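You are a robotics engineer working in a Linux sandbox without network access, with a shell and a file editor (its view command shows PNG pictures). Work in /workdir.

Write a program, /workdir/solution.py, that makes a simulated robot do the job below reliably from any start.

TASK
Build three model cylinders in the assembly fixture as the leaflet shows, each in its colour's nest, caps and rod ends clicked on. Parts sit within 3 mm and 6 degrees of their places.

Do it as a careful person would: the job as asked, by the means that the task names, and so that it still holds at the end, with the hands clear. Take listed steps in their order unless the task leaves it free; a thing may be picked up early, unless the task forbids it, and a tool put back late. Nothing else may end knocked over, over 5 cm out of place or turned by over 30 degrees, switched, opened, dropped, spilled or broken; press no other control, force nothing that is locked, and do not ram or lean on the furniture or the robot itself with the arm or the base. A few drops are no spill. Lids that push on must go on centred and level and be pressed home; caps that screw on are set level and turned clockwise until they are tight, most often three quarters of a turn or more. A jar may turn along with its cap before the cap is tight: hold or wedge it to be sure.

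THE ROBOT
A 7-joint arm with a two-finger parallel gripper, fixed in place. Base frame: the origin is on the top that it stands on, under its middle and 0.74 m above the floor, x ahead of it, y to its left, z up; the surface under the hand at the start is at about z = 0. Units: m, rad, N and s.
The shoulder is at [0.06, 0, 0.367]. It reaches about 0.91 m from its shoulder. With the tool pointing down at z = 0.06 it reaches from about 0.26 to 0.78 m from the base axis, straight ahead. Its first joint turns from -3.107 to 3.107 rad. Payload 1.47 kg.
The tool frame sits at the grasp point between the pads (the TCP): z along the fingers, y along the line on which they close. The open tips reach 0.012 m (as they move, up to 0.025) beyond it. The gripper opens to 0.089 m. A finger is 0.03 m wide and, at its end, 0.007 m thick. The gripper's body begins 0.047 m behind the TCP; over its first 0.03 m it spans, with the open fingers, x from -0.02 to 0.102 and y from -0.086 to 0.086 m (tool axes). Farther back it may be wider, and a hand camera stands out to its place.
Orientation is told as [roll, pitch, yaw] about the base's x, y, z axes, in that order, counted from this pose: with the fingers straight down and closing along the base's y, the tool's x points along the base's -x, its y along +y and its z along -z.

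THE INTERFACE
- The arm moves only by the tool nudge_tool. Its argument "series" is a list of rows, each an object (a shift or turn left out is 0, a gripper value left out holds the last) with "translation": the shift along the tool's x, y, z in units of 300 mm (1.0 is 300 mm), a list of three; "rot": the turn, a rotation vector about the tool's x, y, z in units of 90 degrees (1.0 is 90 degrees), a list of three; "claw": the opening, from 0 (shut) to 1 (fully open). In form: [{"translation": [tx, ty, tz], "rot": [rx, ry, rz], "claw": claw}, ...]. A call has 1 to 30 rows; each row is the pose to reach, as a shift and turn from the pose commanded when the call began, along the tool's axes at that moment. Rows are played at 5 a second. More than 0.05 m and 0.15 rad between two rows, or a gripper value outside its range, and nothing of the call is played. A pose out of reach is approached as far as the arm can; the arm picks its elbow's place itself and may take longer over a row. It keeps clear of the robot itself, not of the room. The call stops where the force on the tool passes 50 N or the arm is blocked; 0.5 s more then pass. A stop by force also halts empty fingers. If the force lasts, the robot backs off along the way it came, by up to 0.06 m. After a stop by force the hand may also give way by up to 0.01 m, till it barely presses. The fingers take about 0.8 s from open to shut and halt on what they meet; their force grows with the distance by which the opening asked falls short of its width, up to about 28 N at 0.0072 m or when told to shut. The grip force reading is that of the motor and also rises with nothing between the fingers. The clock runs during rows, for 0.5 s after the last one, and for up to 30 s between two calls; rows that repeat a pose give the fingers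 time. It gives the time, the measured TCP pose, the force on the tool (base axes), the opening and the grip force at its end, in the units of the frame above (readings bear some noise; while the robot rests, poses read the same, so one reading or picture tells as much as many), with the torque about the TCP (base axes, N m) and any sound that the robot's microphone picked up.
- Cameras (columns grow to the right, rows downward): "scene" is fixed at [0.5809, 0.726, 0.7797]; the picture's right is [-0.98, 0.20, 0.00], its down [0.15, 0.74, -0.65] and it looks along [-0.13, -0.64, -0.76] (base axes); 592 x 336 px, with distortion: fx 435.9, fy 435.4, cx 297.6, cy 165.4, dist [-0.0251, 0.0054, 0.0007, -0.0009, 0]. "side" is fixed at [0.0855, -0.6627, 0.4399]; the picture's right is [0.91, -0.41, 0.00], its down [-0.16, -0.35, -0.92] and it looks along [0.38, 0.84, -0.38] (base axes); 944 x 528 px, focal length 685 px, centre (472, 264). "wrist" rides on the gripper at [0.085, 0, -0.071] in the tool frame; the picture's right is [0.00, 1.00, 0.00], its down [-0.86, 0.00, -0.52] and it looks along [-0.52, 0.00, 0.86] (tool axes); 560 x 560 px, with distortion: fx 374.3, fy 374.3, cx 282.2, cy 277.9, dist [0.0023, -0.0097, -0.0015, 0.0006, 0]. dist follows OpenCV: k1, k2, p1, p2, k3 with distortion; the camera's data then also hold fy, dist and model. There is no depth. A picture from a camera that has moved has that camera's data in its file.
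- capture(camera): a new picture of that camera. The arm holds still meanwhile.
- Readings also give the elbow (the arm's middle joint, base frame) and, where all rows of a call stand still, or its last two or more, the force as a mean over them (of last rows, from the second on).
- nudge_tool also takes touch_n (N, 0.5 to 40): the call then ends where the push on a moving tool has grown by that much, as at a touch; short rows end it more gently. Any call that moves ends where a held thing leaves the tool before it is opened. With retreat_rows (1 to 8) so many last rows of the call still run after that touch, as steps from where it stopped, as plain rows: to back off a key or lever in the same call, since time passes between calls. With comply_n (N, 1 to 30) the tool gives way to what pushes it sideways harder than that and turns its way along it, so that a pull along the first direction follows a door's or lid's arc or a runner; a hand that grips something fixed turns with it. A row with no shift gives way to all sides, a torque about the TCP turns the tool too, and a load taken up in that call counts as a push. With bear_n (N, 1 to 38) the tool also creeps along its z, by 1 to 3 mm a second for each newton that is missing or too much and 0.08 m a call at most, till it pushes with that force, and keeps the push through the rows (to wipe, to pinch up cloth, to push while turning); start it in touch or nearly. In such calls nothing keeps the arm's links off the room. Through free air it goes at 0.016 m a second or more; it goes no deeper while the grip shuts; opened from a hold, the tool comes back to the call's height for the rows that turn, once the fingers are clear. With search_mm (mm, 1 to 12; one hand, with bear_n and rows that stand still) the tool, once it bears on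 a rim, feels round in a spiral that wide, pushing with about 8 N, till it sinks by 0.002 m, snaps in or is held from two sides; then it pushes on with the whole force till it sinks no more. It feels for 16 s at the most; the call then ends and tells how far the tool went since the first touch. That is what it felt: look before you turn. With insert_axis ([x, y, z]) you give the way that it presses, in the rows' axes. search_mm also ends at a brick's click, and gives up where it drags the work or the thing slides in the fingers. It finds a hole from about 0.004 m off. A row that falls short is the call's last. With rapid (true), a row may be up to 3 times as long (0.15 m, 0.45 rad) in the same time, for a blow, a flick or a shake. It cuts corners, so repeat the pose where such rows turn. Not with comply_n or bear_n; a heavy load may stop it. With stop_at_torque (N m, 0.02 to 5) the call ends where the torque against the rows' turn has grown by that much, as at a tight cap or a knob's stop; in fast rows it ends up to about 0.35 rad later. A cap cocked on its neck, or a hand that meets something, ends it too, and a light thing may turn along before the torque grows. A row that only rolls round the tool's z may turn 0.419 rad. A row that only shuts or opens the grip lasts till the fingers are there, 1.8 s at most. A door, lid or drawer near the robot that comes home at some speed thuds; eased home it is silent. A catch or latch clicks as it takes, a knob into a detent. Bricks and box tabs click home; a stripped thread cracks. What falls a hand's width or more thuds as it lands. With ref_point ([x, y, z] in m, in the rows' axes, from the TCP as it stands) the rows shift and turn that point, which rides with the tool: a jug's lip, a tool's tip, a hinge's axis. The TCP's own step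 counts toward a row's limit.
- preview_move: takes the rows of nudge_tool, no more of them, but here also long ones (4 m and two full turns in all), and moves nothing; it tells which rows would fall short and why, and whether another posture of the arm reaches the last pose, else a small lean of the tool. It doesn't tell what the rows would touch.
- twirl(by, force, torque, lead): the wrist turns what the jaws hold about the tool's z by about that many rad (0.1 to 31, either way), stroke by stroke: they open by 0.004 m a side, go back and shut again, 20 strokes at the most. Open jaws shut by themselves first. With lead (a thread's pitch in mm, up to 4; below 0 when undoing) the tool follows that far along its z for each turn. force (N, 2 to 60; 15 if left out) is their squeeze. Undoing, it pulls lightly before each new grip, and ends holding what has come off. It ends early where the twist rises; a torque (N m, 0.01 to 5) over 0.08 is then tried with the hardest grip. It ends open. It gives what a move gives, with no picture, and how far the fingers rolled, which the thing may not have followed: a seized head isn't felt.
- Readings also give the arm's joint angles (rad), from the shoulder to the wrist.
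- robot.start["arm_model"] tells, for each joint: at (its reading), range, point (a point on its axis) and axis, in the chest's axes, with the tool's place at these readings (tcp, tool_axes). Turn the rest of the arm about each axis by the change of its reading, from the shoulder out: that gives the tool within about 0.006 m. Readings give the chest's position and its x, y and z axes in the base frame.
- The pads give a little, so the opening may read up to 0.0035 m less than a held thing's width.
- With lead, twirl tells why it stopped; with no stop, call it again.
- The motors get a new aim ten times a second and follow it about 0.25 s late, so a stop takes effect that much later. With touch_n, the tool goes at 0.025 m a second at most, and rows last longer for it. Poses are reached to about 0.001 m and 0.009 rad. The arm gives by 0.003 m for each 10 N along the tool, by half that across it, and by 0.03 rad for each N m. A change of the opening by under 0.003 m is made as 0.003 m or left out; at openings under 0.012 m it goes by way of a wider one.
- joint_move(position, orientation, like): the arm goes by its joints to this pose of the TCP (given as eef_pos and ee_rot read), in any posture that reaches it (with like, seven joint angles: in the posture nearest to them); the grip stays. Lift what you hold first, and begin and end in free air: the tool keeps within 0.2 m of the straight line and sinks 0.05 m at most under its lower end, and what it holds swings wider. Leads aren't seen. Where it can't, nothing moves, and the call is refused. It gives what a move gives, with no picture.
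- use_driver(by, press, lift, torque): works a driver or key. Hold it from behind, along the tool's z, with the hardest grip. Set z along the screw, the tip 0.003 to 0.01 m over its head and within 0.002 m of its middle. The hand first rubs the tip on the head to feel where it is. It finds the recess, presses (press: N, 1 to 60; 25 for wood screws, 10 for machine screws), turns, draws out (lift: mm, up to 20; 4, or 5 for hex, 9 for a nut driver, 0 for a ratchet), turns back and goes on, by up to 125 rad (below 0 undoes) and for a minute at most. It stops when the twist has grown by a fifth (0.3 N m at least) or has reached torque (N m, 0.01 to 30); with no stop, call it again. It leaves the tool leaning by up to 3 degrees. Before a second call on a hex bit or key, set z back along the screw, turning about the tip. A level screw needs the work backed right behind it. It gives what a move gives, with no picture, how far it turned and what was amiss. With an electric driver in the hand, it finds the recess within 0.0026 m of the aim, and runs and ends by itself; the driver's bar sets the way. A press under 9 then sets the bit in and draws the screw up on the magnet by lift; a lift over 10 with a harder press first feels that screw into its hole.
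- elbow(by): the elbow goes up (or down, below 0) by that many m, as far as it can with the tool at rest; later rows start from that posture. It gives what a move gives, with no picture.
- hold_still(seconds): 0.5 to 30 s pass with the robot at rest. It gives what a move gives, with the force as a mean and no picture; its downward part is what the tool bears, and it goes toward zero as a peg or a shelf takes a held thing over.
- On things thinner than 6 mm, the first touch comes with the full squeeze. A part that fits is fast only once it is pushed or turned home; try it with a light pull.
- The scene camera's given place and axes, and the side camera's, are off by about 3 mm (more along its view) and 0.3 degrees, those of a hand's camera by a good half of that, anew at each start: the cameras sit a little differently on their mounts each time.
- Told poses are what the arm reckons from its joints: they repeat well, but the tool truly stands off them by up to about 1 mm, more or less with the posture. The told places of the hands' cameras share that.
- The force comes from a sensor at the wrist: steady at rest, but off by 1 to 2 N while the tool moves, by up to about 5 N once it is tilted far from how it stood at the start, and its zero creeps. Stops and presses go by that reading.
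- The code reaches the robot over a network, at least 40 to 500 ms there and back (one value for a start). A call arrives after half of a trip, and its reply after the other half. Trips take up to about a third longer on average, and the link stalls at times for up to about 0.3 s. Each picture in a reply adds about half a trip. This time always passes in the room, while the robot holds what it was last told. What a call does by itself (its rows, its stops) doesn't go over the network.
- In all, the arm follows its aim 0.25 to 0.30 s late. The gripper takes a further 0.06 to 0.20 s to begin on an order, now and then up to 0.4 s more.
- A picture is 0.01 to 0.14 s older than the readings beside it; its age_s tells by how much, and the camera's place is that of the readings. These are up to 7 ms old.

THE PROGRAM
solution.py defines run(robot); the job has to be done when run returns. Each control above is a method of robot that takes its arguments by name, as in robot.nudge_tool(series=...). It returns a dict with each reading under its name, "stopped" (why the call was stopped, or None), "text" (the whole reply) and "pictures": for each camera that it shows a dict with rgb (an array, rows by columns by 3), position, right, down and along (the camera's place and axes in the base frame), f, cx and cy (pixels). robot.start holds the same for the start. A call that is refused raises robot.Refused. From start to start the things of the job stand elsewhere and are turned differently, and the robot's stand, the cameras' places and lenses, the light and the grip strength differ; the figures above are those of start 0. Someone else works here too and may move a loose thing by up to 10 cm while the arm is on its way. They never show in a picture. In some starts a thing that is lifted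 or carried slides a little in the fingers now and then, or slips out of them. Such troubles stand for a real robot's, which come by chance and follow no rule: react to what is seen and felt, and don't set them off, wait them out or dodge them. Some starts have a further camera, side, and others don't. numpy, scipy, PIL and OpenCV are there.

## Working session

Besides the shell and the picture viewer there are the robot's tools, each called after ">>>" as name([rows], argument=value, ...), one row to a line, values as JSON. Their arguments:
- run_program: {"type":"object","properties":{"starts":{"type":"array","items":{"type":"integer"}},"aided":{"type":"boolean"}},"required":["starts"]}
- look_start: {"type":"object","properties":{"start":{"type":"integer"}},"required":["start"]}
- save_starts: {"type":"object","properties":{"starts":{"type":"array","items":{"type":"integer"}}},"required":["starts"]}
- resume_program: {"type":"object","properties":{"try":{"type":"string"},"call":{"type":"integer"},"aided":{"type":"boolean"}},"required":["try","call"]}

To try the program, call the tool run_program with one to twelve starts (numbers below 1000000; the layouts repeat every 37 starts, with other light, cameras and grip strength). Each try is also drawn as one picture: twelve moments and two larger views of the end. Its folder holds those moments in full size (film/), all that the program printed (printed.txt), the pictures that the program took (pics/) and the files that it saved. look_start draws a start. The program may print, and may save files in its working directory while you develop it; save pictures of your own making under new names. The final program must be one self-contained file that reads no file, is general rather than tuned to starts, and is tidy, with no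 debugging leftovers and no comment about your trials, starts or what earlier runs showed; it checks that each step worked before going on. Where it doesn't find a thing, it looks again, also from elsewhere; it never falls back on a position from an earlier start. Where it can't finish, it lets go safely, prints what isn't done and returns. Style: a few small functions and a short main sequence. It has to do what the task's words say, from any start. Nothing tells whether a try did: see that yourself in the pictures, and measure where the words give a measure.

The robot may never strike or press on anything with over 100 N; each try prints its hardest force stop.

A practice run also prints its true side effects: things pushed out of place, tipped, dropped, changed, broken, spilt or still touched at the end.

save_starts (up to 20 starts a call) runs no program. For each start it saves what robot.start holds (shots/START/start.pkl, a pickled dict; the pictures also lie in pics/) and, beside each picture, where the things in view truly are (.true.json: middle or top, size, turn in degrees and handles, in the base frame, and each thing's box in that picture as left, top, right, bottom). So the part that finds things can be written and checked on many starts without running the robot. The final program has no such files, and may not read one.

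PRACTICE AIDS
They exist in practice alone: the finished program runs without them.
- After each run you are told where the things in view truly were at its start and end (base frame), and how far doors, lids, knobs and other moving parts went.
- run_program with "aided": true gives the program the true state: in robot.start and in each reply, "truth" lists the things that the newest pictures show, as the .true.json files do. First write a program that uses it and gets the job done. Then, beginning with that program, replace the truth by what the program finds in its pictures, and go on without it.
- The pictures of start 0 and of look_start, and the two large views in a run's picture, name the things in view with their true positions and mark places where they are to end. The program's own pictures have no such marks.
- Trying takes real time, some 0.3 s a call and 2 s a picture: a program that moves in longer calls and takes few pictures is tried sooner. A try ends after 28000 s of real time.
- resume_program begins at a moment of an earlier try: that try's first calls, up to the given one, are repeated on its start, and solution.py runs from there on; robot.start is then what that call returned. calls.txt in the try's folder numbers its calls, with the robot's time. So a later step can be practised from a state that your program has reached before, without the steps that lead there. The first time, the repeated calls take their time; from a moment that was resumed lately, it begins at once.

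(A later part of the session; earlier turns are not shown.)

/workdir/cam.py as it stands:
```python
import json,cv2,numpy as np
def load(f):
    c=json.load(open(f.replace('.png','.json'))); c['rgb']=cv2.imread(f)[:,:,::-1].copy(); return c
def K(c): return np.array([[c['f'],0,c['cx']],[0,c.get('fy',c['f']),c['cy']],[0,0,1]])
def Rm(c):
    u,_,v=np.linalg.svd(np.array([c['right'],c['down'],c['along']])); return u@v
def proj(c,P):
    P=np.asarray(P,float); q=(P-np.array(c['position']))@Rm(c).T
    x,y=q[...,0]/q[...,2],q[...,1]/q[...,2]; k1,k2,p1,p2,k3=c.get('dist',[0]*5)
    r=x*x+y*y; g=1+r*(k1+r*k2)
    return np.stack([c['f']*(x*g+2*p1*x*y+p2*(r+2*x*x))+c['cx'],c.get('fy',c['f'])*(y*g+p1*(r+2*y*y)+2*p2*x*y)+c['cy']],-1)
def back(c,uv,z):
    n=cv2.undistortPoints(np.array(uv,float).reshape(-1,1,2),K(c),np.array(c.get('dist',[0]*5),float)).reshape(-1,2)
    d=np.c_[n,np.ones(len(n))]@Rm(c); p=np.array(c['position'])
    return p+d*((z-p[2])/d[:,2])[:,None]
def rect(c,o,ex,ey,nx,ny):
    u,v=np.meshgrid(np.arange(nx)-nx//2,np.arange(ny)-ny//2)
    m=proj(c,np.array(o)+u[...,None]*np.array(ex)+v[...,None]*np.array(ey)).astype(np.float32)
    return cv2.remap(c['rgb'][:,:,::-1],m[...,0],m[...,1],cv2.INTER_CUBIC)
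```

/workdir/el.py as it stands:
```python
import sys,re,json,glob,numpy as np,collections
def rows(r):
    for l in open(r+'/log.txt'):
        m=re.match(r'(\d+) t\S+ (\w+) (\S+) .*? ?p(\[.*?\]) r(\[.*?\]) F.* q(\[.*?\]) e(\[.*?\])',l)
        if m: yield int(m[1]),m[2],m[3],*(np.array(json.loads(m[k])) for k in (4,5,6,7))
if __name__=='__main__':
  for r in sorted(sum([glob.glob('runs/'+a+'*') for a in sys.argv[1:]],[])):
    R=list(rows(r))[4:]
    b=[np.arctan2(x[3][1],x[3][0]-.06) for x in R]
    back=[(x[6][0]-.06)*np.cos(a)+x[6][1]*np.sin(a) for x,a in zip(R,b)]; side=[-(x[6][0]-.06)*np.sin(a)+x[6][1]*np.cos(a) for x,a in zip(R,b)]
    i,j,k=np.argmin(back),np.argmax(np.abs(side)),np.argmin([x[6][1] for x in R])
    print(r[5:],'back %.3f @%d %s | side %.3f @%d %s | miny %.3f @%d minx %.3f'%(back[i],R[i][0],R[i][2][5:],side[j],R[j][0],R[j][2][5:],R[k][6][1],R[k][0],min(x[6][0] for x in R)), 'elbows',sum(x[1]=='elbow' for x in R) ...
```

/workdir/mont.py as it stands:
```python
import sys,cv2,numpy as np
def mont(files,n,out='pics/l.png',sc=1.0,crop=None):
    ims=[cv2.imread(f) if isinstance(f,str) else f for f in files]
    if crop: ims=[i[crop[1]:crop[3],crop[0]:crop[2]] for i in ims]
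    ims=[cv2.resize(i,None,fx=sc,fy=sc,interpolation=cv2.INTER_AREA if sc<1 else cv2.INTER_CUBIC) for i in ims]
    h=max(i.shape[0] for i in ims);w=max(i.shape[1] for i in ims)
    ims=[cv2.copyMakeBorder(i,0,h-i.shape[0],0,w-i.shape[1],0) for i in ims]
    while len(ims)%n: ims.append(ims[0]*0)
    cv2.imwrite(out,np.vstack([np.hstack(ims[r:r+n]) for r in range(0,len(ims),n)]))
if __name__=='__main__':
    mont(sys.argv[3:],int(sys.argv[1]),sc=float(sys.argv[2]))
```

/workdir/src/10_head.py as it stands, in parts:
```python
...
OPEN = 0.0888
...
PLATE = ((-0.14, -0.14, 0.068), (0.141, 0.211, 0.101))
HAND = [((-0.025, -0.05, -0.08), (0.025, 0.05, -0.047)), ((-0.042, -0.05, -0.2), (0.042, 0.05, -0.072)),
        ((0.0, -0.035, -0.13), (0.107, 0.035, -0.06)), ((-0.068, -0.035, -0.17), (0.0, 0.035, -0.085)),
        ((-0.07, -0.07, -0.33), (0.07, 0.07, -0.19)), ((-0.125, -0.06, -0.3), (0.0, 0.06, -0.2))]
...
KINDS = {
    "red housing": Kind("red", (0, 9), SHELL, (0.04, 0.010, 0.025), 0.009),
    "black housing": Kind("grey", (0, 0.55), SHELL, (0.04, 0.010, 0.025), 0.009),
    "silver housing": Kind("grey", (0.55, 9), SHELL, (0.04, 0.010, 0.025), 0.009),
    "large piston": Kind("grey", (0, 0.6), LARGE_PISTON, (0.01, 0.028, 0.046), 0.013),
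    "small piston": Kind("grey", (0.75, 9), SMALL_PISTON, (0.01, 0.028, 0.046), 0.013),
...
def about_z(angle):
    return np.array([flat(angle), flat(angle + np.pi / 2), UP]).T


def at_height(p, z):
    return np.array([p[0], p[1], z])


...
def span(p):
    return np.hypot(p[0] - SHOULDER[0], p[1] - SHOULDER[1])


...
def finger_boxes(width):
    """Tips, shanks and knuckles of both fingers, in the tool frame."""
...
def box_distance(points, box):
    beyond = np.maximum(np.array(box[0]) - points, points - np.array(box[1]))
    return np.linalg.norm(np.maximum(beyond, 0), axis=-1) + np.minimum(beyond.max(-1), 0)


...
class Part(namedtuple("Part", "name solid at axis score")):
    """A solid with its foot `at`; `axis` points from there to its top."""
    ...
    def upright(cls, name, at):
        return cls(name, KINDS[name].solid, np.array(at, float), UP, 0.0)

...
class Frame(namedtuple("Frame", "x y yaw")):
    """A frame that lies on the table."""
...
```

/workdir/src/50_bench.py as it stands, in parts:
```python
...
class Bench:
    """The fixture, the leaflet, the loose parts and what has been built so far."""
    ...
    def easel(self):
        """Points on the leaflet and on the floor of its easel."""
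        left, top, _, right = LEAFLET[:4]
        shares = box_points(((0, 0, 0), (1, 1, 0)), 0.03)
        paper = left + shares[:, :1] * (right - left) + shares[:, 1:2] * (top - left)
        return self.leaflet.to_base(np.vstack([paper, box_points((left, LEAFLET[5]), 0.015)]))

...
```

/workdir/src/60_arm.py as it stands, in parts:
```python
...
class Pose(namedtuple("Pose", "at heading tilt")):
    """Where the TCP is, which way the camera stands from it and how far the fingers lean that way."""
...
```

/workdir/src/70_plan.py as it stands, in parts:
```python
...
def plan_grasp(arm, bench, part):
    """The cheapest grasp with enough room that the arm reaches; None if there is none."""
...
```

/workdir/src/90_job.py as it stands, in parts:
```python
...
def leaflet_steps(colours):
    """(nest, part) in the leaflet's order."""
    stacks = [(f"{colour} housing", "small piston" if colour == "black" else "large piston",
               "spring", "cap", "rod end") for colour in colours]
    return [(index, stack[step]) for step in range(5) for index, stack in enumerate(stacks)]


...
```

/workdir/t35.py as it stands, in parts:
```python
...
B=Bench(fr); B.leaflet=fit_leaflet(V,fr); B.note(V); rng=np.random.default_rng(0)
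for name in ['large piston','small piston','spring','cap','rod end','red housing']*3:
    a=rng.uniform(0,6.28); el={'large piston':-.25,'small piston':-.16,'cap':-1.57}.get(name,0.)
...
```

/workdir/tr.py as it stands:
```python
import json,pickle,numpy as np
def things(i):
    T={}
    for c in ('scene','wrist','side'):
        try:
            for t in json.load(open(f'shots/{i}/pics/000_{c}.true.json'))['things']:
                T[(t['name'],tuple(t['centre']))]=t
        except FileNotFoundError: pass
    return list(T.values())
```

```bash
cd /workdir && grep -l "leant\|hardest press" runs/*/log.txt | tr '\n' ' '; echo; ls shots | tr '\n' ' '; ls runs/032_start41 | head; python3 - <<'E'
import pickle,glob,numpy as np
for s in sorted(int(p.split('/')[1]) for p in glob.glob('shots/*/start.pkl')):
    d=pickle.load(open(f'shots/{s}/start.pkl','rb'))
    print(s,d['eef_pos'],d['ee_rot'],d['joint angles'],d['elbow'])
print([ (j['range']) for j in d['arm_model']['joints']] if 'joints' in d['arm_model'] else d['arm_model'])
E
```

```text
runs/010_start4/log.txt runs/023_start4/log.txt runs/025_start2/log.txt runs/032_start41/log.txt 
0 1 10 11 12 13 14 15 16 17 18 19 2 3 4 5 6 7 8 9 calls.txt
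film
film.png
log.txt
pics
printed.txt
solution.py
0 [0.4282, 0.319, 0.3148] [0.0, 0.0, 0.0] [0.599, 0.072, 0.119, 1.993, -0.009, 1.077, -2.421] [0.1171, 0.046, 0.6559]
1 [0.4679, -0.1115, 0.2562] [0.0, 0.0, 0.0] [-0.59, -0.066, 0.319, 2.328, 0.028, 0.878, 2.854] [0.094, -0.003, 0.6629]
2 [0.3612, -0.1521, 0.3418] [0.002, 0.0, -0.004] [-1.056, -0.536, 0.503, 2.431, 0.269, 1.203, 2.433] [0.0281, 0.1079, 0.6431]
3 [0.0931, 0.3435, 0.2873] [-0.002, 0.0, 0.0] [1.358, -0.379, 0.11, 2.532, 0.047, 0.988, -1.707] [0.0421, -0.0571, 0.6589]
4 [0.5289, 0.071, 0.2635] [0.0, 0.0, 0.0] [-1.157, 0.443, 1.421, 2.101, -0.517, 1.033, -2.611] [0.1611, -0.101, 0.6282]
5 [0.4262, -0.1805, 0.3024] [0.0, 0.0, 0.0] [-0.773, -0.183, 0.302, 2.304, 0.065, 1.016, 2.632] [0.068, 0.014, 0.6639]
6 [0.314, 0.3081, 0.266] [-0.002, 0.0, 0.003] [0.77, -0.155, 0.11, 2.395, 0.019, 0.902, -2.279] [0.0609, 0.0089, 0.665]
7 [0.4515, 0.2852, 0.2867] [0.0, -0.001, 0.001] [0.34, 0.094, 0.297, 2.054, -0.033, 0.998, -2.489] [0.128, 0.04, 0.6539]
8 [0.4442, -0.1308, 0.3413] [0.0, 0.0, 0.002] [-1.861, -0.897, 1.161, 2.168, 0.803, 1.477, 2.145] [0.1679, 0.1931, 0.5659]
9 [0.3341, -0.2336, 0.3047] [0.0, 0.0, 0.002] [-0.88, -0.349, 0.162, 2.454, 0.063, 1.033, 2.381] [0.0341, 0.0448, 0.66]
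10 [0.2727, 0.3149, 0.3404] [0.0, 0.002, 0.002] [0.822, -0.311, 0.14, 2.316, 0.047, 1.136, -2.208] [0.027, -0.0239, 0.6619]
11 [0.5197, 0.1217, 0.2421] [0.0, 0.0, -0.002] [-1.038, 0.651, 1.457, 2.101, -0.745, 1.091, -2.347] [0.197, -0.1308, 0.5959]
12 [0.445, 0.1311, 0.2844] [0.0, 0.0, 0.0] [1.773, -0.691, -1.271, 2.293, -0.714, 1.194, -2.248] [0.144, -0.161, 0.603]
13 [0.3106, 0.2257, 0.2831] [0.0, 0.0, 0.0] [0.764, -0.401, -0.03, 2.566, -0.014, 0.977, -2.398] [0.0129, -0.0472, 0.6571]
14 [0.4694, 0.2547, 0.3067] [0.0, 0.0, 0.0] [0.272, 0.063, 0.29, 2.028, -0.021, 1.052, -2.569] [0.1219, 0.0329, 0.6559]
15 [0.2124, 0.3311, 0.3369] [0.0, 0.0, 0.0] [1.005, -0.365, 0.12, 2.372, 0.047, 1.131, -2.044] [0.0249, -0.0441, 0.659]
16 [0.466, 0.2605, 0.2952] [0.0, 0.0, 0.0] [0.236, 0.079, 0.344, 2.047, -0.031, 1.021, -2.548] [0.1258, 0.0339, 0.655]
17 [0.4276, -0.0093, 0.3333] [0.0, 0.0, 0.0] [1.307, -0.859, -1.042, 2.316, -0.724, 1.407, -2.534] [0.0501, -0.2091, 0.5791]
18 [0.4589, -0.0625, 0.3452] [0.0, 0.0, 0.0] [-1.691, -0.916, 1.145, 2.164, 0.81, 1.501, 2.307] [0.134, 0.2121, 0.5631]
19 [0.4616, 0.0326, 0.2595] [0.005, 0.002, 0.0] [1.513, -0.627, -1.319, 2.346, -0.689, 1.089, -2.527] [0.101, -0.164, 0.6119]
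{'at': [1.51285, -0.62675, -1.31912, 2.34642, -0.6901, 1.08874, -2.52654], 'range': [[-3.05433, 3.05433], [-2.02458, 2.05949], [-3.05433, 3.05433], [-0.05236, 3.15905], [-3.05433, 3.05433], [-1.65806, 3.10669], [-3.05433, 3.05433]], 'point': [[0.06, 0.0, 0.0], [0.06, 0.0, 0.0], [0.05, -0.1715, 0.2374], [0.1014, -0.1639, 0.245], [0.4001, -0.0125, 0.1392], [0.4001, -0.0125, 0.1392], [0.4619, 0.0318, 0.0423]], 'axis': [[0.0, 0.0, 1.0], [-0.9983, 0.058, 0.0], [-0.034, -0.5855, 0.81], [-0.2031, 0.7976, 0.568], [0.7224, 0.5136, -0.4629], [-0.5774, 0.8165, 0.0048], [-0.0022, 0.0044, -1.0]], 'slides': [False, False, False, False, False, False, False], 'tcp': [0.4616, 0.0324, -0.1075], 'tool_axes': [[-1.0, -0.0005, 0.0022], [-0.0005, 1.0, 0.0044], [-0.0022, 0.0044, -1.0]]}
```

```bash
cd /workdir && for r in 010_start4 023_start4 025_start2; do grep -m1 "leant\|hardest press" runs/$r/log.txt | cut -c1-420; done; echo; for r in runs/032* runs/030*; do echo $(basename $r) $(head -1 $r/log.txt | grep -o ' q\[.*' | cut -c1-120); done; head -5 runs/032_start41/calls.txt; ls runs/032_start41/pics | head -5; cat t3.py | head -30; grep -l "def fk\|def forward" *.py
```

```text
1 t2.9 nudge move<unwind<find_fixture  p[0.4832, 0.0177, 0.3613] r[-0.005, -0.012, -0.115] F[-0.1, -0.4, 0.2] w0.0888 g0.0 q[-1.803, 0.482, 2.035, 2.117, -0.457, 1.276, -2.606] e[0.0789, -0.1229, 0.6379] ['the forearm leant on something, up to 50 N', 'hardest press of base, trunk or arm so far: 50 N', 'stopped in row 7: the arm was blocked (forearm on something outside); the commanded pose is now the measured o']
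1 t2.9 nudge move<unwind<find_fixture  p[0.4832, 0.0177, 0.3613] r[-0.005, -0.012, -0.115] F[-0.1, -0.4, 0.2] w0.0888 g0.0 q[-1.803, 0.482, 2.035, 2.117, -0.457, 1.276, -2.606] e[0.0789, -0.1229, 0.6379] ['the forearm leant on something, up to 50 N', 'hardest press of base, trunk or arm so far: 50 N', 'stopped in row 7: the arm was blocked (forearm on something outside); the commanded pose is now the measured o']
49 t95.5 nudge move<travel<look_closely  p[0.4082, 0.0556, 0.2566] r[-0.003, 0.489, -2.559] F[0.2, 0.1, -0.3] w0.052 g0.0 q[0.642, -0.67, -0.724, 2.929, -0.403, 0.36, -0.284] e[-0.04, -0.118, 0.6209] ['the forearm leant on something, up to 59 N', 'hardest press of base, trunk or arm so far: 58 N', 'stopped in row 24: the arm was blocked (forearm on something outside); the commanded pose is now the measured ']

032_start38 q[-0.215, -0.225, 0.199, 2.18, 0.047, 1.182, 2.642] e[0.0471, 0.0129, 0.6639]
032_start40 q[-1.588, -0.951, 1.134, 2.108, 0.829, 1.567, 2.246] e[0.1111, 0.2247, 0.5548]
032_start41 q[-1.827, 0.492, 2.059, 2.133, -0.459, 1.281, -2.567] e[0.0751, -0.1251, 0.6371] ['the forearm leant on something, up t
032_start42 q[-1.59, -0.949, 1.134, 2.107, 0.831, 1.569, 2.232] e[0.112, 0.224, 0.556]
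032_start43 q[-0.047, -0.22, 0.04, 2.176, 0.014, 1.185, -2.606] e[0.0479, 0.003, 0.664]
032_start45 q[-1.574, -0.925, 1.138, 2.112, 0.813, 1.546, 2.44] e[0.1082, 0.221, 0.5611]
032_start46 q[1.419, -0.693, -1.129, 2.135, -0.627, 1.388, -2.377] e[0.081, -0.175, 0.6069]
032_start47 q[-1.658, -1.066, 1.119, 2.096, 0.911, 1.662, 2.103] e[0.129, 0.2399, 0.5291]
032_start51 q[-1.59, -0.958, 1.133, 2.11, 0.836, 1.571, 2.149] e[0.1119, 0.226, 0.5541]
032_start54 q[0.031, -0.218, -0.033, 2.175, -0.002, 1.187, -2.606] e[0.0481, -0.0019, 0.6639]
032_start55 q[-0.785, -0.298, 0.71, 2.173, 0.204, 1.204, 1.663] e[0.0501, 0.0579, 0.6589]
032_start56 q[1.368, -0.63, -1.112, 2.14, -0.572, 1.354, -2.574] e[0.0751, -0.16, 0.617]
030_start0 q[0.239, -0.227, -0.223, 2.18, -0.049, 1.183, -2.386] e[0.0471, -0.0151, 0.664]
030_start10 q[0.353, -0.232, -0.326, 2.176, -0.077, 1.189, -2.103] e[0.048, -0.0221, 0.6639]
030_start14 q[0.007, -0.218, -0.01, 2.176, 0.002, 1.183, -2.59] e[0.0482, -0.0011, 0.664]
030_start15 q[0.449, -0.239, -0.41, 2.175, -0.103, 1.187, -1.915] e[0.0489, -0.029, 0.6629]
030_start16 q[-0.033, -0.222, 0.033, 2.18, 0.005, 1.182, -2.578] e[0.0471, 0.002, 0.6639]
030_start17 q[1.454, -0.745, -1.134, 2.131, -0.67, 1.421, -2.599] e[0.0861, -0.187, 0.5971]
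030_start18 q[-1.576, -0.934, 1.138, 2.11, 0.819, 1.552, 2.306] e[0.109, 0.2219, 0.5591]
030_start19 q[1.391, -0.667, -1.121, 2.14, -0.6, 1.37, -2.557] e[0.077, -0.1689, 0.6118]
030_start7 q[0.037, -0.218, -0.035, 2.175, -0.005, 1.185, -2.506] e[0.048, -0.002, 0.6639]
1 2.8 s nudge_tool
2 7.0 s joint_move
3 8.3 s nudge_tool
4 8.4 s capture
5 11.9 s nudge_tool
000_scene.json
000_scene.png
000_side.json
000_side.png
000_wrist.json
import glob,sys,pickle
exec(''.join(open(f).read() for f in sorted(glob.glob('src/[123]*'))))
from cam import load
from tr import things
out={}
for s in range(20):
    res=[]
    for c in ('wrist','side','scene'):
        v=View(load(f'shots/{s}/pics/000_{c}.png'),np.zeros(6),OPEN); f=spot_fixture(v); res.append(f)
    print(s,[None if f is None else tuple(np.round(f,3).tolist()) for f in res])
    f=next((f for f in res if f),None)
    if f:
        T=things(s); P=f.from_base([t['centre'] for t in T if t['name'] not in('leaflet','pressure gauge')]); R=np.array([t['size'][0]/2 for t in T if t['name'] not in('leaflet','pressure gauge')])
        P[:,2]=0.004
        print('    u',P[:,0].min().round(3),P[:,0].max().round(3),'v',P[:,1].min().round(3),P[:,1].max().round(3),'gap',(np.min([box_distance(P,b) for b in FIXTURE],0)-R).min().round(4),[(f.from_base(t['centre']).round(3).tolist(),round(float(wrap(np.radians(t['yaw'])-f.yaw)),3)) for t in T if t['name']=='leaflet'])
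```

View /workdir/runs/032_start41/film.png

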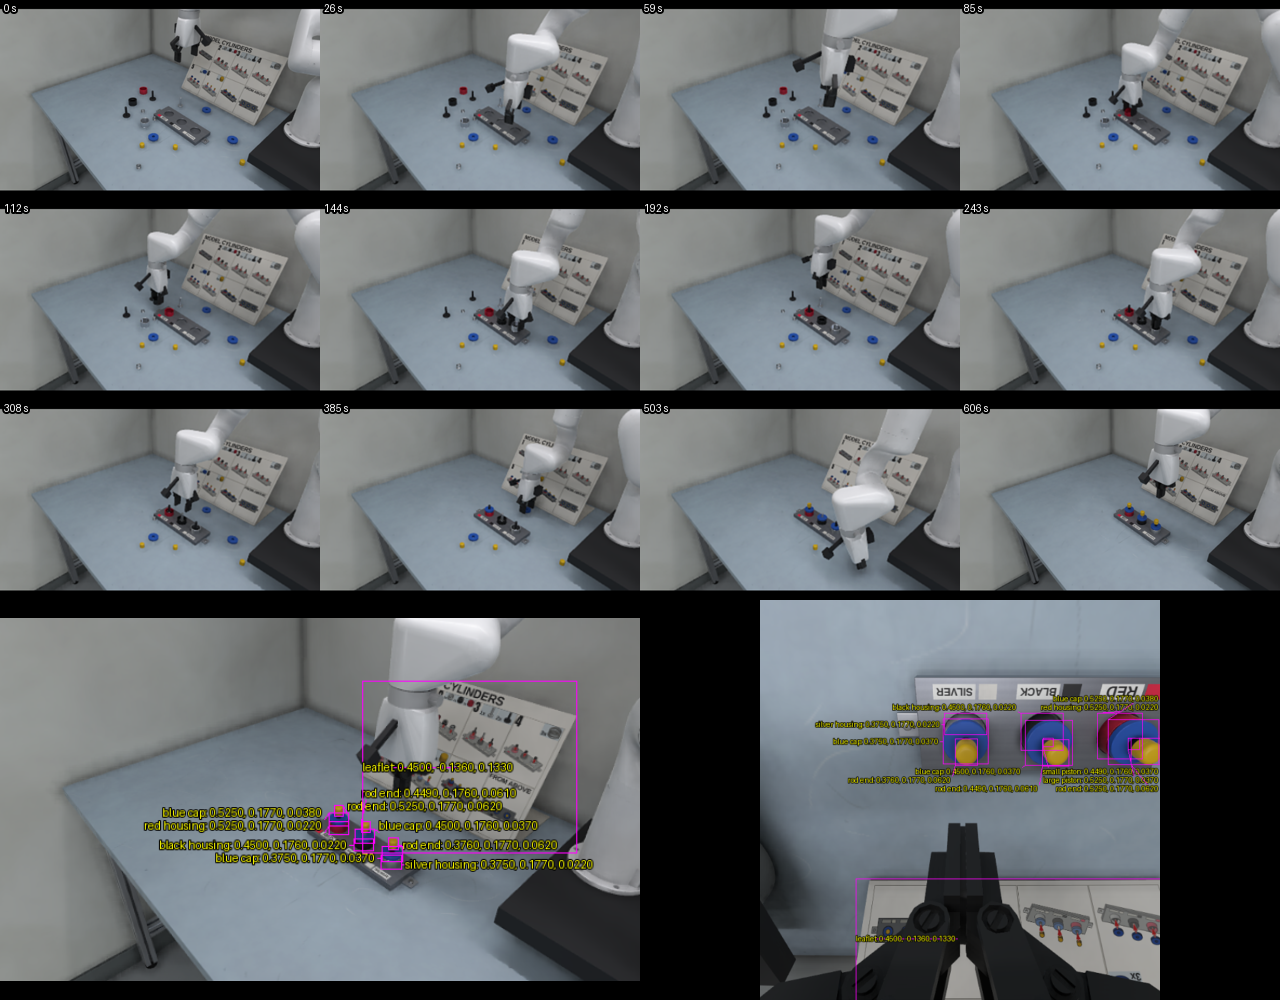

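```bash
cd /workdir && cat > fk.py <<'E'
import pickle,numpy as np
from scipy.spatial.transform import Rotation as R
M=pickle.load(open('/workdir/shots/19/start.pkl','rb'))['arm_model']
def fk(q):
    """points of joints 1..7 + tcp (base frame), tool axes"""
    T=np.eye(4);P=[]
    for a,p,ax,x in zip(M['at'],M['point'],M['axis'],q):
        P.append((T@np.r_[p,1])[:3]); r=R.from_rotvec(np.array(ax)/np.linalg.norm(ax)*(x-a)).as_matrix()
        S=np.eye(4);S[:3,:3]=r;S[:3,3]=p-r@p;T=T@S
    P.append((T@np.r_[M['tcp'],1])[:3])
    return np.array(P)+[0,0,.367],T[:3,:3]@np.array(M['tool_axes']).T
def planar(at,tilt=0):
    from scipy.optimize import least_squares
    b=np.arctan2(at[1],at[0]-.06)
    def f(x):
        P,A=fk([b,x[0],0,x[1],0,x[2],0]);return np.r_[P[-1]-at,A[:,2]-[np.sin(tilt)*np.cos(b),np.sin(tilt)*np.sin(b),-np.cos(tilt)]]
    x=least_squares(f,[0,2.2,1]).x;return np.array([b,x[0],0,x[1],0,x[2],0])
E
python3 - <<'E'
from fk import *
np.set_printoptions(precision=3,suppress=True,linewidth=150)
for s in range(20):
    d=pickle.load(open(f'shots/{s}/start.pkl','rb')); q=np.array(d['joint angles']); at=np.array(d['eef_pos'])
    out=[]
    for name,g in (('hub',planar([0.47,0,0.36])),('here',planar([at[0],at[1],0.36]))):
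        P=np.array([fk(q+t*(g-q))[0] for t in np.linspace(0,1,30)])
        e=P[:,3];tcp=P[:,-1]
        out.append(f"{name}: elbow y {e[0,1]:.3f} [{e[:,1].min():.3f},{e[:,1].max():.3f}] minx {e[:,0].min():.3f} tcp z {tcp[:,2].min()-at[2]:.3f} y[{tcp[:,1].min()-min(tcp[[0,-1],1]):.3f},{tcp[:,1].max()-max(tcp[[0,-1],1]):.3f}]")
    print(s,*out)
E
```

```text
0 hub: elbow y 0.046 [-0.000,0.046] minx 0.048 tcp z -0.000 y[0.000,0.000] here: elbow y 0.046 [0.042,0.046] minx 0.108 tcp z -0.000 y[0.000,0.000]
1 hub: elbow y -0.003 [-0.003,0.005] minx 0.048 tcp z -0.000 y[0.000,0.000] here: elbow y -0.003 [-0.003,0.001] minx 0.061 tcp z -0.000 y[-0.001,0.000]
2 hub: elbow y 0.108 [-0.000,0.108] minx 0.012 tcp z 0.000 y[0.000,0.000] here: elbow y 0.108 [0.039,0.108] minx -0.017 tcp z 0.000 y[0.000,0.002]
3 hub: elbow y -0.057 [-0.057,-0.000] minx 0.029 tcp z 0.000 y[0.000,0.000] here: elbow y -0.057 [-0.078,-0.057] minx 0.042 tcp z 0.000 y[0.000,0.002]
4 hub: elbow y -0.101 [-0.101,0.009] minx 0.048 tcp z -0.030 y[-0.001,0.000] here: elbow y -0.101 [-0.101,0.009] minx 0.111 tcp z -0.024 y[-0.014,0.000]
5 hub: elbow y 0.014 [-0.000,0.014] minx 0.048 tcp z -0.001 y[0.000,0.000] here: elbow y 0.014 [0.006,0.014] minx 0.047 tcp z -0.001 y[0.000,0.000]
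6 hub: elbow y 0.009 [-0.000,0.009] minx 0.048 tcp z -0.000 y[0.000,0.000] here: elbow y 0.009 [-0.018,0.009] minx 0.045 tcp z -0.000 y[0.000,0.003]
7 hub: elbow y 0.040 [-0.000,0.040] minx 0.048 tcp z -0.000 y[0.000,0.000] here: elbow y 0.040 [0.036,0.040] minx 0.109 tcp z -0.000 y[0.000,0.000]
8 hub: elbow y 0.193 [-0.000,0.194] minx 0.004 tcp z -0.000 y[0.000,0.000] here: elbow y 0.193 [0.005,0.193] minx 0.018 tcp z -0.000 y[0.000,0.025]
9 hub: elbow y 0.045 [-0.000,0.045] minx 0.031 tcp z -0.000 y[0.000,0.000] here: elbow y 0.045 [0.041,0.045] minx 0.012 tcp z -0.000 y[0.000,0.000]
10 hub: elbow y -0.024 [-0.024,-0.000] minx 0.027 tcp z -0.000 y[0.000,0.000] here: elbow y -0.024 [-0.035,-0.024] minx 0.027 tcp z -0.000 y[0.000,0.000]
11 hub: elbow y -0.131 [-0.131,0.007] minx 0.048 tcp z -0.044 y[0.000,0.000] here: elbow y -0.131 [-0.131,0.017] minx 0.111 tcp z -0.041 y[-0.022,0.000]
12 hub: elbow y -0.161 [-0.161,-0.000] minx 0.020 tcp z -0.000 y[0.000,0.000] here: elbow y -0.161 [-0.161,-0.005] minx 0.030 tcp z -0.000 y[-0.025,0.000]
13 hub: elbow y -0.047 [-0.047,-0.000] minx 0.013 tcp z -0.000 y[0.000,0.000] here: elbow y -0.047 [-0.058,-0.047] minx -0.005 tcp z -0.000 y[0.000,0.001]
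14 hub: elbow y 0.033 [-0.000,0.033] minx 0.048 tcp z 0.001 y[0.000,0.000] here: elbow y 0.033 [0.031,0.033] minx 0.110 tcp z 0.001 y[0.000,0.000]
15 hub: elbow y -0.044 [-0.044,-0.000] minx 0.024 tcp z 0.001 y[0.000,0.000] here: elbow y -0.044 [-0.053,-0.044] minx 0.025 tcp z 0.001 y[0.000,0.000]
16 hub: elbow y 0.034 [-0.000,0.034] minx 0.048 tcp z 0.000 y[0.000,0.000] here: elbow y 0.034 [0.032,0.035] minx 0.110 tcp z 0.000 y[0.000,0.000]
17 hub: elbow y -0.209 [-0.209,-0.000] minx -0.013 tcp z 0.000 y[-0.015,0.000] here: elbow y -0.209 [-0.209,0.001] minx -0.031 tcp z 0.000 y[-0.014,0.000]
18 hub: elbow y 0.212 [-0.000,0.212] minx -0.002 tcp z 0.001 y[0.000,0.000] here: elbow y 0.212 [0.003,0.212] minx 0.003 tcp z 0.001 y[0.000,0.022]
19 hub: elbow y -0.164 [-0.164,-0.000] minx 0.020 tcp z 0.000 y[-0.011,0.000] here: elbow y -0.164 [-0.164,-0.002] minx 0.019 tcp z 0.000 y[-0.027,0.000]
```

```bash
cd /workdir && cat off.py | head -40; cat tr.py; python3 - <<'E'
import glob
exec(''.join(open(f).read() for f in sorted(glob.glob('src/[1-7]*'))))
from fk import fk,planar,pickle
from tr import things
np.set_printoptions(precision=3,suppress=True,linewidth=150)
for s in range(20):
    d=pickle.load(open(f'shots/{s}/start.pkl','rb')); q=np.array(d['joint angles']); at=np.array(d['eef_pos'])
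    L=[t for t in things(s) if t['name']=='leaflet']
    if not L: print(s,'no leaflet');continue
    L=L[0]; c=np.array(L['centre']); yaw=np.radians(L['yaw'])
    b=Bench(Frame(0,0,0)); b.leaflet=Frame(*(c-about_z(yaw)@[0,0.096,0])[:2],yaw); O=b.easel()
    out=[]
    for z in (0.36,0.42):
        g=planar([0.47,0,z]); m=[];zz=[]
        for t in np.linspace(0,1,30):
            P,A=fk(q+t*(g-q)); near=(O-P[-1])@A; zz.append(P[-1,2])
            m.append(min(box_distance(near,bx).min() for bx in HAND+finger_boxes(OPEN)))
        out.append(f'{m[0]:.3f} min {min(m):.3f} end {m[-1]:.3f} sink {min(zz)-zz[0]:.3f} |')
    print(s,c,round(L['yaw']),*out)
E
```

```text
"""offline helpers: exec the program's source, load the views of a run"""
import glob,re,json,numpy as np,cv2
from cam import load
from tr import things
from mont import mont
exec(''.join(open(f).read() for f in sorted(glob.glob('/workdir/src/[0-9]*.py'))))
def dbg(*a): pass
def cal(r):
    for f in ('log.txt','printed.txt'):
        try: t=open(r+'/'+f).read()
        except FileNotFoundError: continue
        m=re.search(r'CAL (\[.*?\]) (\[.*?\])',t)
        if m: return Frame(*json.loads(m[1])),np.array(json.loads(m[2]))
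def run_survey(r,n=8):
    fr,mount=cal(r)
    return fr,[View(load(f),mount,OPEN) for f in sorted(glob.glob(r+'/pics/*wrist.png'))[-n:]]
RUNS=sorted(glob.glob('runs/009*')+glob.glob('runs/010*'),key=lambda r:int(r.split('start')[1]))
def num(r): return int(r.split('start')[1])%37
def bgr(v): return np.clip(v.rgb,0,255).astype(np.uint8)[:,:,::-1].copy()
def dots(im,v,P,col=(0,255,0),r=0):
    for u in v.project(np.asarray(P)): cv2.circle(im,tuple(np.round(u).astype(int).tolist()),r,col,-1)
def calls(r):
    """{call number: (who, view)} for captures of a dev run, with the gripper width then"""
    fr,mount=cal(r); w=OPEN; out={}
    for l in open(r+'/log.txt'):
        m=re.search(r' w([0-9.]+) g',l)
        if m: w=float(m[1])
        m=re.match(r'(\d+) capture #\d+ (\S+)',l)
        if m: out[int(m[1])]=(m[2],w)
    return out
def view(r,n):
    C=calls(r); F=sorted(glob.glob(r+"/pics/*wrist.png"),key=lambda f:int(f.split("/")[-1].split("_")[0]))[-len(C):]
    return View(load(F[list(C).index(n)]),cal(r)[1],C[n][1])
def zoom(v,at,part=None,half=0.04,size=360,txt='',mask=True):
    c=np.array(at); u=v.project(c); h=half*374/np.linalg.norm(v.eye-c); k=size/2/h
    im=bgr(v)
    if mask: im[v.free==0]=im[v.free==0]//2+np.array([0,0,50],np.uint8)
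    im=cv2.warpAffine(im,np.array([[1/k,0,u[0]-h],[0,1/k,u[1]-h]]),(size,size),flags=cv2.INTER_CUBIC|cv2.WARP_INVERSE_MAP)
    if part:
        P,T=outline(part,v.eye); f,n,w=v.edges(P,T,2.5); px=v.project(P); ms=abs(((f-px)*n).sum(1))
import json,pickle,numpy as np
def things(i):
    T={}
    for c in ('scene','wrist','side'):
        try:
            for t in json.load(open(f'shots/{i}/pics/000_{c}.true.json'))['things']:
                T[(t['name'],tuple(t['centre']))]=t
        except FileNotFoundError: pass
    return list(T.values())
0 no leaflet
1 [ 0.722 -0.093  0.133] -133 0.167 min 0.167 end 0.285 sink 0.000 | 0.167 min 0.167 end 0.322 sink 0.000 |
2 [ 0.45  -0.136  0.133] 180 0.070 min 0.070 end 0.190 sink 0.000 | 0.070 min 0.070 end 0.228 sink 0.000 |
3 no leaflet
4 [ 0.45  -0.136  0.133] -180 0.191 min 0.162 end 0.190 sink -0.030 | 0.191 min 0.166 end 0.228 sink -0.018 |
5 [ 0.716 -0.036  0.133] -135 0.183 min 0.154 end 0.248 sink 0.000 | 0.183 min 0.159 end 0.283 sink 0.000 |
6 no leaflet
7 no leaflet
8 no leaflet
9 no leaflet
10 no leaflet
11 no leaflet
12 [ 0.621 -0.204  0.133] -135 0.336 min 0.289 end 0.289 sink 0.000 | 0.336 min 0.325 end 0.325 sink 0.000 |
13 no leaflet
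14 no leaflet
15 no leaflet
16 no leaflet
17 [ 0.599 -0.066  0.133] -133 0.205 min 0.200 end 0.200 sink 0.000 | 0.205 min 0.205 end 0.235 sink 0.000 |
18 no leaflet
19 [ 0.682 -0.112  0.133] -137 0.235 min 0.235 end 0.269 sink 0.000 | 0.235 min 0.235 end 0.304 sink 0.000 |
```

```bash
cd /workdir && python3 - <<'E'
from el import *
np.set_printoptions(precision=2,suppress=True,linewidth=150)
n=0;m=0;tot=0
for r in sorted(glob.glob('runs/03[012]*')+glob.glob('runs/02[6789]*')):
    R=list(rows(r))[4:]
    for a,x in zip(R,R[1:]):
        side=lambda x:(lambda b:-(x[6][0]-.06)*np.sin(b)+x[6][1]*np.cos(b))(np.arctan2(x[3][1],x[3][0]-.06))
        if r>'runs/030':
            tot+=1; n+=abs(side(x))>0.05; m+=abs(x[5][4])>0.35 and abs(side(x))<=0.05
        if abs(side(x))>0.095 and abs(side(x))-abs(side(a))>0.02: print(r[5:],x[0],x[2],'side %.3f -> %.3f'%(side(a),side(x)),'q5,q6',a[5][4:6],x[5][4:6],'p',a[3],x[3])
print(tot,n,m)
E
```

```text
026_start10 31 move<_run<run side -0.045 -> -0.229 q5,q6 [-0.41 -0.21] [-0.71  0.56] p [0.49 0.13 0.13] [0.49 0.13 0.13]
026_start10 33 move<_run<run side -0.067 -> -0.246 q5,q6 [0.58 0.52] [-2.7   0.21] p [0.49 0.13 0.13] [0.35 0.09 0.13]
027_start13 416 move<carry<set_down side 0.009 -> -0.140 q5,q6 [0.07 0.43] [-0.27 -0.78] p [0.53 0.12 0.07] [0.65 0.28 0.09]
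027_start13 520 move<carry<set_down side -0.024 -> 0.109 q5,q6 [-0.27  0.23] [-0.33 -0.8 ] p [0.39 0.21 0.05] [0.4  0.27 0.06]
027_start13 914 move<travel<look_round side -0.033 -> 0.101 q5,q6 [-0.3   0.36] [0.62 0.72] p [0.34 0.08 0.12] [0.57 0.08 0.12]
027_start13 1039 move<carry<set_down side 0.004 -> 0.262 q5,q6 [0.04 0.26] [ 0.55 -1.11] p [0.39 0.13 0.08] [0.41 0.12 0.12]
027_start9 316 move<carry<set_down side 0.049 -> -0.142 q5,q6 [0.2  1.03] [ 0.03 -0.69] p [0.59 0.08 0.06] [0.68 0.18 0.06]
027_start9 754 move<carry<set_down side 0.009 -> -0.129 q5,q6 [0.1  0.24] [ 0.56 -0.66] p [ 0.43 -0.    0.07] [0.4  0.05 0.09]
027_start9 756 move<carry<set_down side -0.025 -> 0.114 q5,q6 [-0.21 -0.59] [-0.37 -1.6 ] p [0.4  0.05 0.09] [0.38 0.09 0.11]
027_start9 759 move<let_go<set_down side 0.114 -> 0.137 q5,q6 [-0.37 -1.6 ] [-0.38 -1.64] p [0.38 0.09 0.11] [0.37 0.09 0.11]
027_start9 1047 move<carry<set_down side 0.016 -> -0.177 q5,q6 [-0.07  0.86] [-0.36 -0.7 ] p [0.53 0.09 0.06] [0.69 0.1  0.06]
028_start2 273 move<travel<look_round side 0.045 -> 0.101 q5,q6 [0.45 0.34] [0.45 0.89] p [0.31 0.09 0.11] [0.29 0.17 0.2 ]
028_start2 310 move<pick<bring side 0.011 -> 0.151 q5,q6 [1.04 0.19] [1.3  0.71] p [0.17 0.07 0.03] [0.18 0.07 0.06]
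028_start2 311 move<carry<set_down side 0.151 -> 0.199 q5,q6 [1.3  0.71] [1.02 0.9 ] p [0.18 0.07 0.06] [0.34 0.08 0.06]
029_start2 18 move<_run<run side 0.011 -> 0.157 q5,q6 [1.03 0.19] [1.33 0.73] p [0.17 0.07 0.03] [0.17 0.07 0.06]
029_start2 19 move<reset<_run side 0.157 -> 0.184 q5,q6 [1.33 0.73] [1.1  0.97] p [0.17 0.07 0.06] [0.2  0.07 0.1 ]
029_start2 24 move<reset<_run side 0.143 -> 0.164 q5,q6 [1.24 0.69] [1.04 0.9 ] p [0.19 0.08 0.06] [0.2  0.07 0.1 ]
030_start0 172 move<look_closely<pick side -0.080 -> -0.179 q5,q6 [-0.8   0.49] [-1.4   0.82] p [ 0.26 -0.    0.12] [ 0.24 -0.    0.1 ]
030_start0 176 move<travel<pick side -0.179 -> -0.199 q5,q6 [-1.4   0.82] [-1.47  0.93] p [ 0.24 -0.    0.1 ] [ 0.24 -0.    0.1 ]
030_start0 178 move<pick<bring side -0.182 -> -0.243 q5,q6 [-1.41  0.82] [-1.98  0.78] p [ 0.24 -0.    0.1 ] [ 0.24 -0.    0.03]
030_start0 181 move<carry<insert side -0.212 -> -0.268 q5,q6 [-1.81  0.69] [-1.68  0.99] p [ 0.24 -0.    0.05] [0.26 0.16 0.05]
030_start0 183 move<carry<insert side -0.096 -> -0.149 q5,q6 [-1.31  0.22] [-1.13  0.5 ] p [0.26 0.16 0.05] [0.38 0.19 0.05]
030_start0 185 move<carry<insert side -0.083 -> -0.117 q5,q6 [-0.78  0.31] [-0.75  0.63] p [0.38 0.19 0.05] [0.5  0.17 0.1 ]
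030_start0 187 move<insert<bring side -0.069 -> -0.135 q5,q6 [-0.46  0.53] [-0.92  0.61] p [0.5  0.17 0.1 ] [0.5  0.17 0.06]
030_start15 246 move<pick<bring side 0.044 -> 0.096 q5,q6 [0.23 0.79] [0.65 0.58] p [ 0.18 -0.19  0.1 ] [ 0.17 -0.16  0.03]
030_start16 57 move<travel<look_closely side 0.044 -> 0.117 q5,q6 [0.28 0.64] [0.01 0.29] p [0.56 0.18 0.11] [0.75 0.19 0.13]
030_start19 315 move<travel<look_closely side 0.044 -> 0.099 q5,q6 [0.29 0.54] [0.56 0.72] p [ 0.45 -0.1   0.14] [ 0.45 -0.26  0.15]
031_start0 370 move<pick<bring side -0.004 -> 0.096 q5,q6 [-0.41  0.72] [-0.1   0.29] p [ 0.2  -0.12  0.1 ] [ 0.17 -0.12  0.03]
031_start18 13 move<find_fixture<get_bearings side 0.033 -> 0.119 q5,q6 [0.22 0.52] [-0.01  0.87] p [0.5  0.   0.36] [0.47 0.   0.36]
032_start54 285 move<pick<bring side -0.042 -> -0.220 q5,q6 [-0.58  0.28] [-1.84  0.64] p [0.22 0.15 0.1 ] [0.22 0.15 0.03]
5853 293 330
```

```bash
cd /workdir && cat ed.py && cat > t40.py <<'E'
from off import *
from tr import things
class A:
    pose=Pose(np.array([0.4,0,0.13]),0.0,0.0)
    def reaches(s,*p): return True
# closest parts to the plate in the known layouts
rows=[]
for s in range(20):
    for t in things(s):
        if t['name'] in ('leaflet','pressure gauge') or t['size'][0]>0.05: continue
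        c=np.array(t['centre']); rows.append((float(box_distance(at_height(c,0.08),PLATE))-t['size'][0]/2,s,t['name'],c[:2].tolist(),float(np.hypot(*c[:2]))))
for r in sorted(rows)[:10]: print(r)
print(sorted(round(float(span(r[3])),3) for r in rows)[-8:])
b=Bench(Frame(0.5,0.3,0.0)); b.leaflet=Frame(0.5,0.6,0)
for name in ('red housing','large piston','small piston','spring','cap','rod end'):
    r=KINDS[name].solid[0][0]
    for gap in (-0.005,0.0,0.005):
        out=''
        for x,y in [(0.0,-0.14-r-gap),(0.07,-0.14-r-gap),(0.14,-0.14-r-gap)]+[(0.141+r+gap,y) for y in (-0.14,-0.1,-0.05,0,0.05,0.1,0.15,0.2)]+[(0.14,0.211+r+gap),(0.07,0.211+r+gap),(0,0.211+r+gap)]:
            g=plan_grasp(A(),b,Part.upright(name,(x,y,0)))
            out+=' %5.2f'%g.pose.tilt if g else '   -- '
        print('%-13s %6.3f'%(name,gap),out)
E
OMP_NUM_THREADS=1 python3 t40.py
```

```text
def sub(f,a,b,n=1):
    f='src/'+f if f[0].isdigit() else f
    s=open(f).read(); assert s.count(a)>=1,(f,a); open(f,'w').write(s.replace(a,b) if n==0 else s.replace(a,b,n))
def cut(f,a,b,new=''):
    f='src/'+f if f[0].isdigit() else f
    s=open(f).read(); i=s.index(a); j=s.index(b,i) if b else len(s); open(f,'w').write(s[:i]+new+s[j:])
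(0.0010000000000000096, 18, 'rod end', [0.151, 0.011], 0.15140013210033867)
(0.005000000000000013, 0, 'rod end', [0.155, -0.121], 0.19663672088396916)
(0.011240998703626624, 15, 'blue cap', [0.165, -0.16], 0.2298368986912241)
(0.01600000000000002, 4, 'rod end', [0.166, 0.174], 0.2404828476211973)
(0.018000000000000023, 2, 'rod end', [0.168, 0.066], 0.1804993074778959)
(0.025, 14, 'rod end', [0.175, -0.047], 0.1812015452472743)
(0.03700000000000002, 7, 'blue cap', [0.198, -0.033], 0.20073116349984127)
(0.03850000000000002, 8, 'large piston', [0.196, 0.069], 0.20779076014106115)
(0.04300000000000002, 18, 'rod end', [0.193, -0.035], 0.1961479033790573)
(0.052000000000000005, 5, 'blue cap', [0.213, 0.142], 0.25599414055794323)
[0.783, 0.789, 0.793, 0.797, 0.806, 0.808, 0.833, 0.84]
red housing   -0.005  -0.30 -0.45 -0.45 -0.45 -0.45 -0.45 -0.45 -0.45 -0.45 -0.30 -0.60 -0.45 -0.45 -0.45
red housing    0.000  -0.30 -0.30 -0.30 -0.45 -0.45 -0.45 -0.45 -0.45 -0.45 -0.30 -0.30 -0.30 -0.30 -0.30
red housing    0.005  -0.30 -0.30 -0.30 -0.45 -0.30 -0.45 -0.45 -0.45 -0.30 -0.30 -0.30 -0.30 -0.30 -0.30
large piston  -0.005  -0.30 -0.30 -0.30 -0.30 -0.45 -0.45 -0.60 -0.45 -0.45 -0.30 -0.30 -0.30 -0.30 -0.30
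large piston   0.000  -0.30 -0.30 -0.30 -0.45 -0.30 -0.45 -0.60 -0.45 -0.30 -0.30 -0.30 -0.30 -0.30 -0.30
large piston   0.005  -0.30 -0.30 -0.30 -0.30 -0.30 -0.45 -0.45 -0.45 -0.30 -0.30 -0.30 -0.30 -0.30 -0.30
small piston  -0.005  -0.45 -0.45 -0.45 -0.45 -0.45 -0.45 -0.45 -0.45 -0.45 -0.45 -0.45 -0.45 -0.45 -0.45
small piston   0.000  -0.30 -0.30 -0.30 -0.30 -0.45 -0.45 -0.60 -0.45 -0.45 -0.30 -0.30 -0.30 -0.30 -0.30
small piston   0.005  -0.30 -0.45 -0.45 -0.45 -0.45 -0.45 -0.45 -0.45 -0.45 -0.30 -0.30 -0.30 -0.45 -0.45
spring        -0.005    --    --  -0.60 -0.60   --    --    --    --    --    --    --  -0.60   --    -- 
spring         0.000  -0.60 -0.60 -0.60 -0.60 -0.60 -0.60 -0.60 -0.60 -0.60 -0.60 -0.60 -0.60 -0.60 -0.60
spring         0.005  -0.60 -0.60 -0.60 -0.60 -0.60 -0.60 -0.60 -0.60 -0.60 -0.60 -0.60 -0.60 -0.60 -0.60
cap           -0.005  -0.60 -0.60 -0.60 -0.60 -0.60 -0.60 -0.60 -0.60 -0.60 -0.60 -0.60 -0.60 -0.60 -0.60
cap            0.000  -0.45 -0.45 -0.45 -0.60 -0.45 -0.45 -0.45 -0.45 -0.45 -0.45 -0.45 -0.45 -0.45 -0.45
cap            0.005  -0.45 -0.45 -0.45 -0.60 -0.45 -0.45 -0.45 -0.45 -0.45 -0.45 -0.60 -0.45 -0.45 -0.45
rod end       -0.005  -0.30 -0.30 -0.60 -0.60 -0.60 -0.60 -0.60 -0.60 -0.60 -0.30 -0.30 -0.60 -0.30 -0.30
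rod end        0.000  -0.60 -0.60 -0.60 -0.45 -0.45 -0.60 -0.60 -0.60 -0.45 -0.45 -0.45 -0.60 -0.60 -0.60
rod end        0.005  -0.45 -0.45 -0.45 -0.45 -0.45 -0.45 -0.45 -0.45 -0.45 -0.45 -0.45 -0.45 -0.45 -0.45
```

```bash
cd /workdir && cat replay.py; cat t36.py; tail -n +41 off.py
```

```text
"""replay a dev run's log into the current source (as long as it makes the same calls)"""
from off import *
import off,sys
class Stop(Exception): pass
class Replay:
    class Refused(Exception): pass
    def __init__(s,r,upto):
        s.L=[l for l in open(r+'/log.txt') if re.match(r'\d+ ',l) and 'INJECT' not in l]; s.i=0; s.upto=upto; s.n=0
        k=sum(' capture ' in l[:16] for l in s.L)
        s.F=sorted(glob.glob(r+"/pics/*wrist.png"),key=lambda f:int(f.split("/")[-1].split("_")[0]))[-k:]
        s.start=s.parse(s.L[0])
    def parse(s,l):
        g=lambda k:json.loads(re.search(' '+k+r'(\[[^\]]*\])',l)[1])
        return dict(eef_pos=g('p'),ee_rot=g('r'),elbow=g('e'),gripper_width=float(re.search(r' w([0-9.]+) g',l)[1]),grasp_force=float(re.search(r' g(-?[0-9.]+) q',l)[1]),text=l,stopped='x' if 'stopped in' in l or 'INJ' in s.prev(l) else None)
    def prev(s,l): return 'INJ' if ' w0.0 ' in l and 'carry<insert' in l else ''
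    def __getattr__(s,name):
        def call(**kw):
            l=s.L[s.i]; s.i+=1; s.n=int(l.split()[0])
            if s.n>s.upto: raise Stop
            if name[:5] not in l[:40]: print('DIVERGED at',s.n,name,l[:80]); raise Stop
            if name=='capture': return dict(pictures=dict(wrist=load(s.F.pop(0))))
            if name=='preview_move': return {} if 'every row is in reach' in l else {'would fall short':1}
            return s.parse(l)
        return call
def replay(r,upto):
    R=Replay('runs/'+r,upto); got={}
    B0=off.Bench.__init__
    def init(s,f): B0(s,f); got['bench']=s
    off.Bench.__init__=init
    try: off.run(R)
    except Stop: pass
    return got['bench']
if __name__=='__main__':
    B=replay(sys.argv[1],int(sys.argv[2]))
    for p in B.parts: print(p.name,p.at.round(3),p.axis.round(2),round(float(p.score),2))
"""initial survey of runs against truth"""
from off import *
import sys
NM={'short spring':'spring','blue cap':'cap'}
for R in sorted(sum([glob.glob('runs/'+a+'*') for a in sys.argv[1:]],[])):
    fr,mount=cal(R); C=calls(R); V=[view(R,k) for k in [k for k in C if 'survey' in C[k][0]][:8]]
    B=Bench(fr); B.leaflet=fit_leaflet(V,fr); B.note(V)
    try: T=[t for t in things(num(R)) if t['name'] not in('leaflet',) and NM.get(t['name'],t['name']) in KINDS]
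    except Exception: T=[]
    out=[]
    for t in T:
        nm=NM.get(t['name'],t['name']); c=np.array(t['centre']); m=[p for p in B.parts if p.name==nm and np.linalg.norm((p.at-c)[:2])<0.004]
        if not m or m[0].score<0.4:
            g=Part.upright(nm,at_height(c,0)); vs=[v for v in V if v.shows(g.points,.7)]; p,f=fit_part(vs,g); ap=[appearance(v,p) for v in vs]
            out.append((nm,c[:2].tolist(),m and round(float(m[0].score),2),'fits',f.round(2).tolist(),'plain',[round(float(a[1]),2) for a in ap],'shade',[round(float(a[0][1]),2) for a in ap]))
    extra=[(p.name,p.at[:2].round(3).tolist(),round(float(p.score),2)) for p in B.parts if not any(NM.get(t['name'],t['name'])==p.name and np.linalg.norm((p.at-t['centre'])[:2])<.004 for t in T)]
    print(R[5:],len(T),len(B.parts),out,'EXTRA' if extra else '',extra)
        for p,m_,w_ in zip((px-u+h)*k,ms,w): cv2.circle(im,tuple(np.round(p).astype(int).tolist()),1,(0,255,0) if m_<1.2 and w_>0.5 else (0,255,255) if m_<1.2 and w_>0.1 else (0,0,255),-1)
    cv2.putText(im,txt,(2,14),0,0.5,(255,255,0)); return im
def sheet(ims,n=5,f='pics/l.png'):
    ims=list(ims)
    while len(ims)%n: ims.append(0*ims[0])
    cv2.imwrite(f,np.vstack([np.hstack(ims[i:i+n]) for i in range(0,len(ims),n)]))
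```

```bash
cd /workdir && sed -i "s/return dict(eef_pos=g('p'),/return dict(**{'joint angles':g('q')},eef_pos=g('p'),/" replay.py && (OMP_NUM_THREADS=1 python3 replay.py 032_start54 202 > /tmp/a.txt & OMP_NUM_THREADS=1 python3 replay.py 032_start55 332 > /tmp/b.txt; wait); cat /tmp/a.txt; echo; cat /tmp/b.txt
```

```text
cap [0.215 0.148 0.   ] [0. 0. 1.] 0.94
cap [0.435 0.036 0.   ] [0. 0. 1.] 0.92
rod end [ 0.321 -0.051  0.   ] [0. 0. 1.] 0.88
rod end [ 0.396 -0.016  0.   ] [0. 0. 1.] 0.84
cap [0.29 0.32 0.  ] [0. 0. 1.] 0.8
rod end [0.301 0.204 0.   ] [0. 0. 1.] 0.71
spring [0.401 0.279 0.   ] [0. 0. 1.] 0.59
rod end [0.316 0.212 0.   ] [0. 0. 1.] 0.25
```

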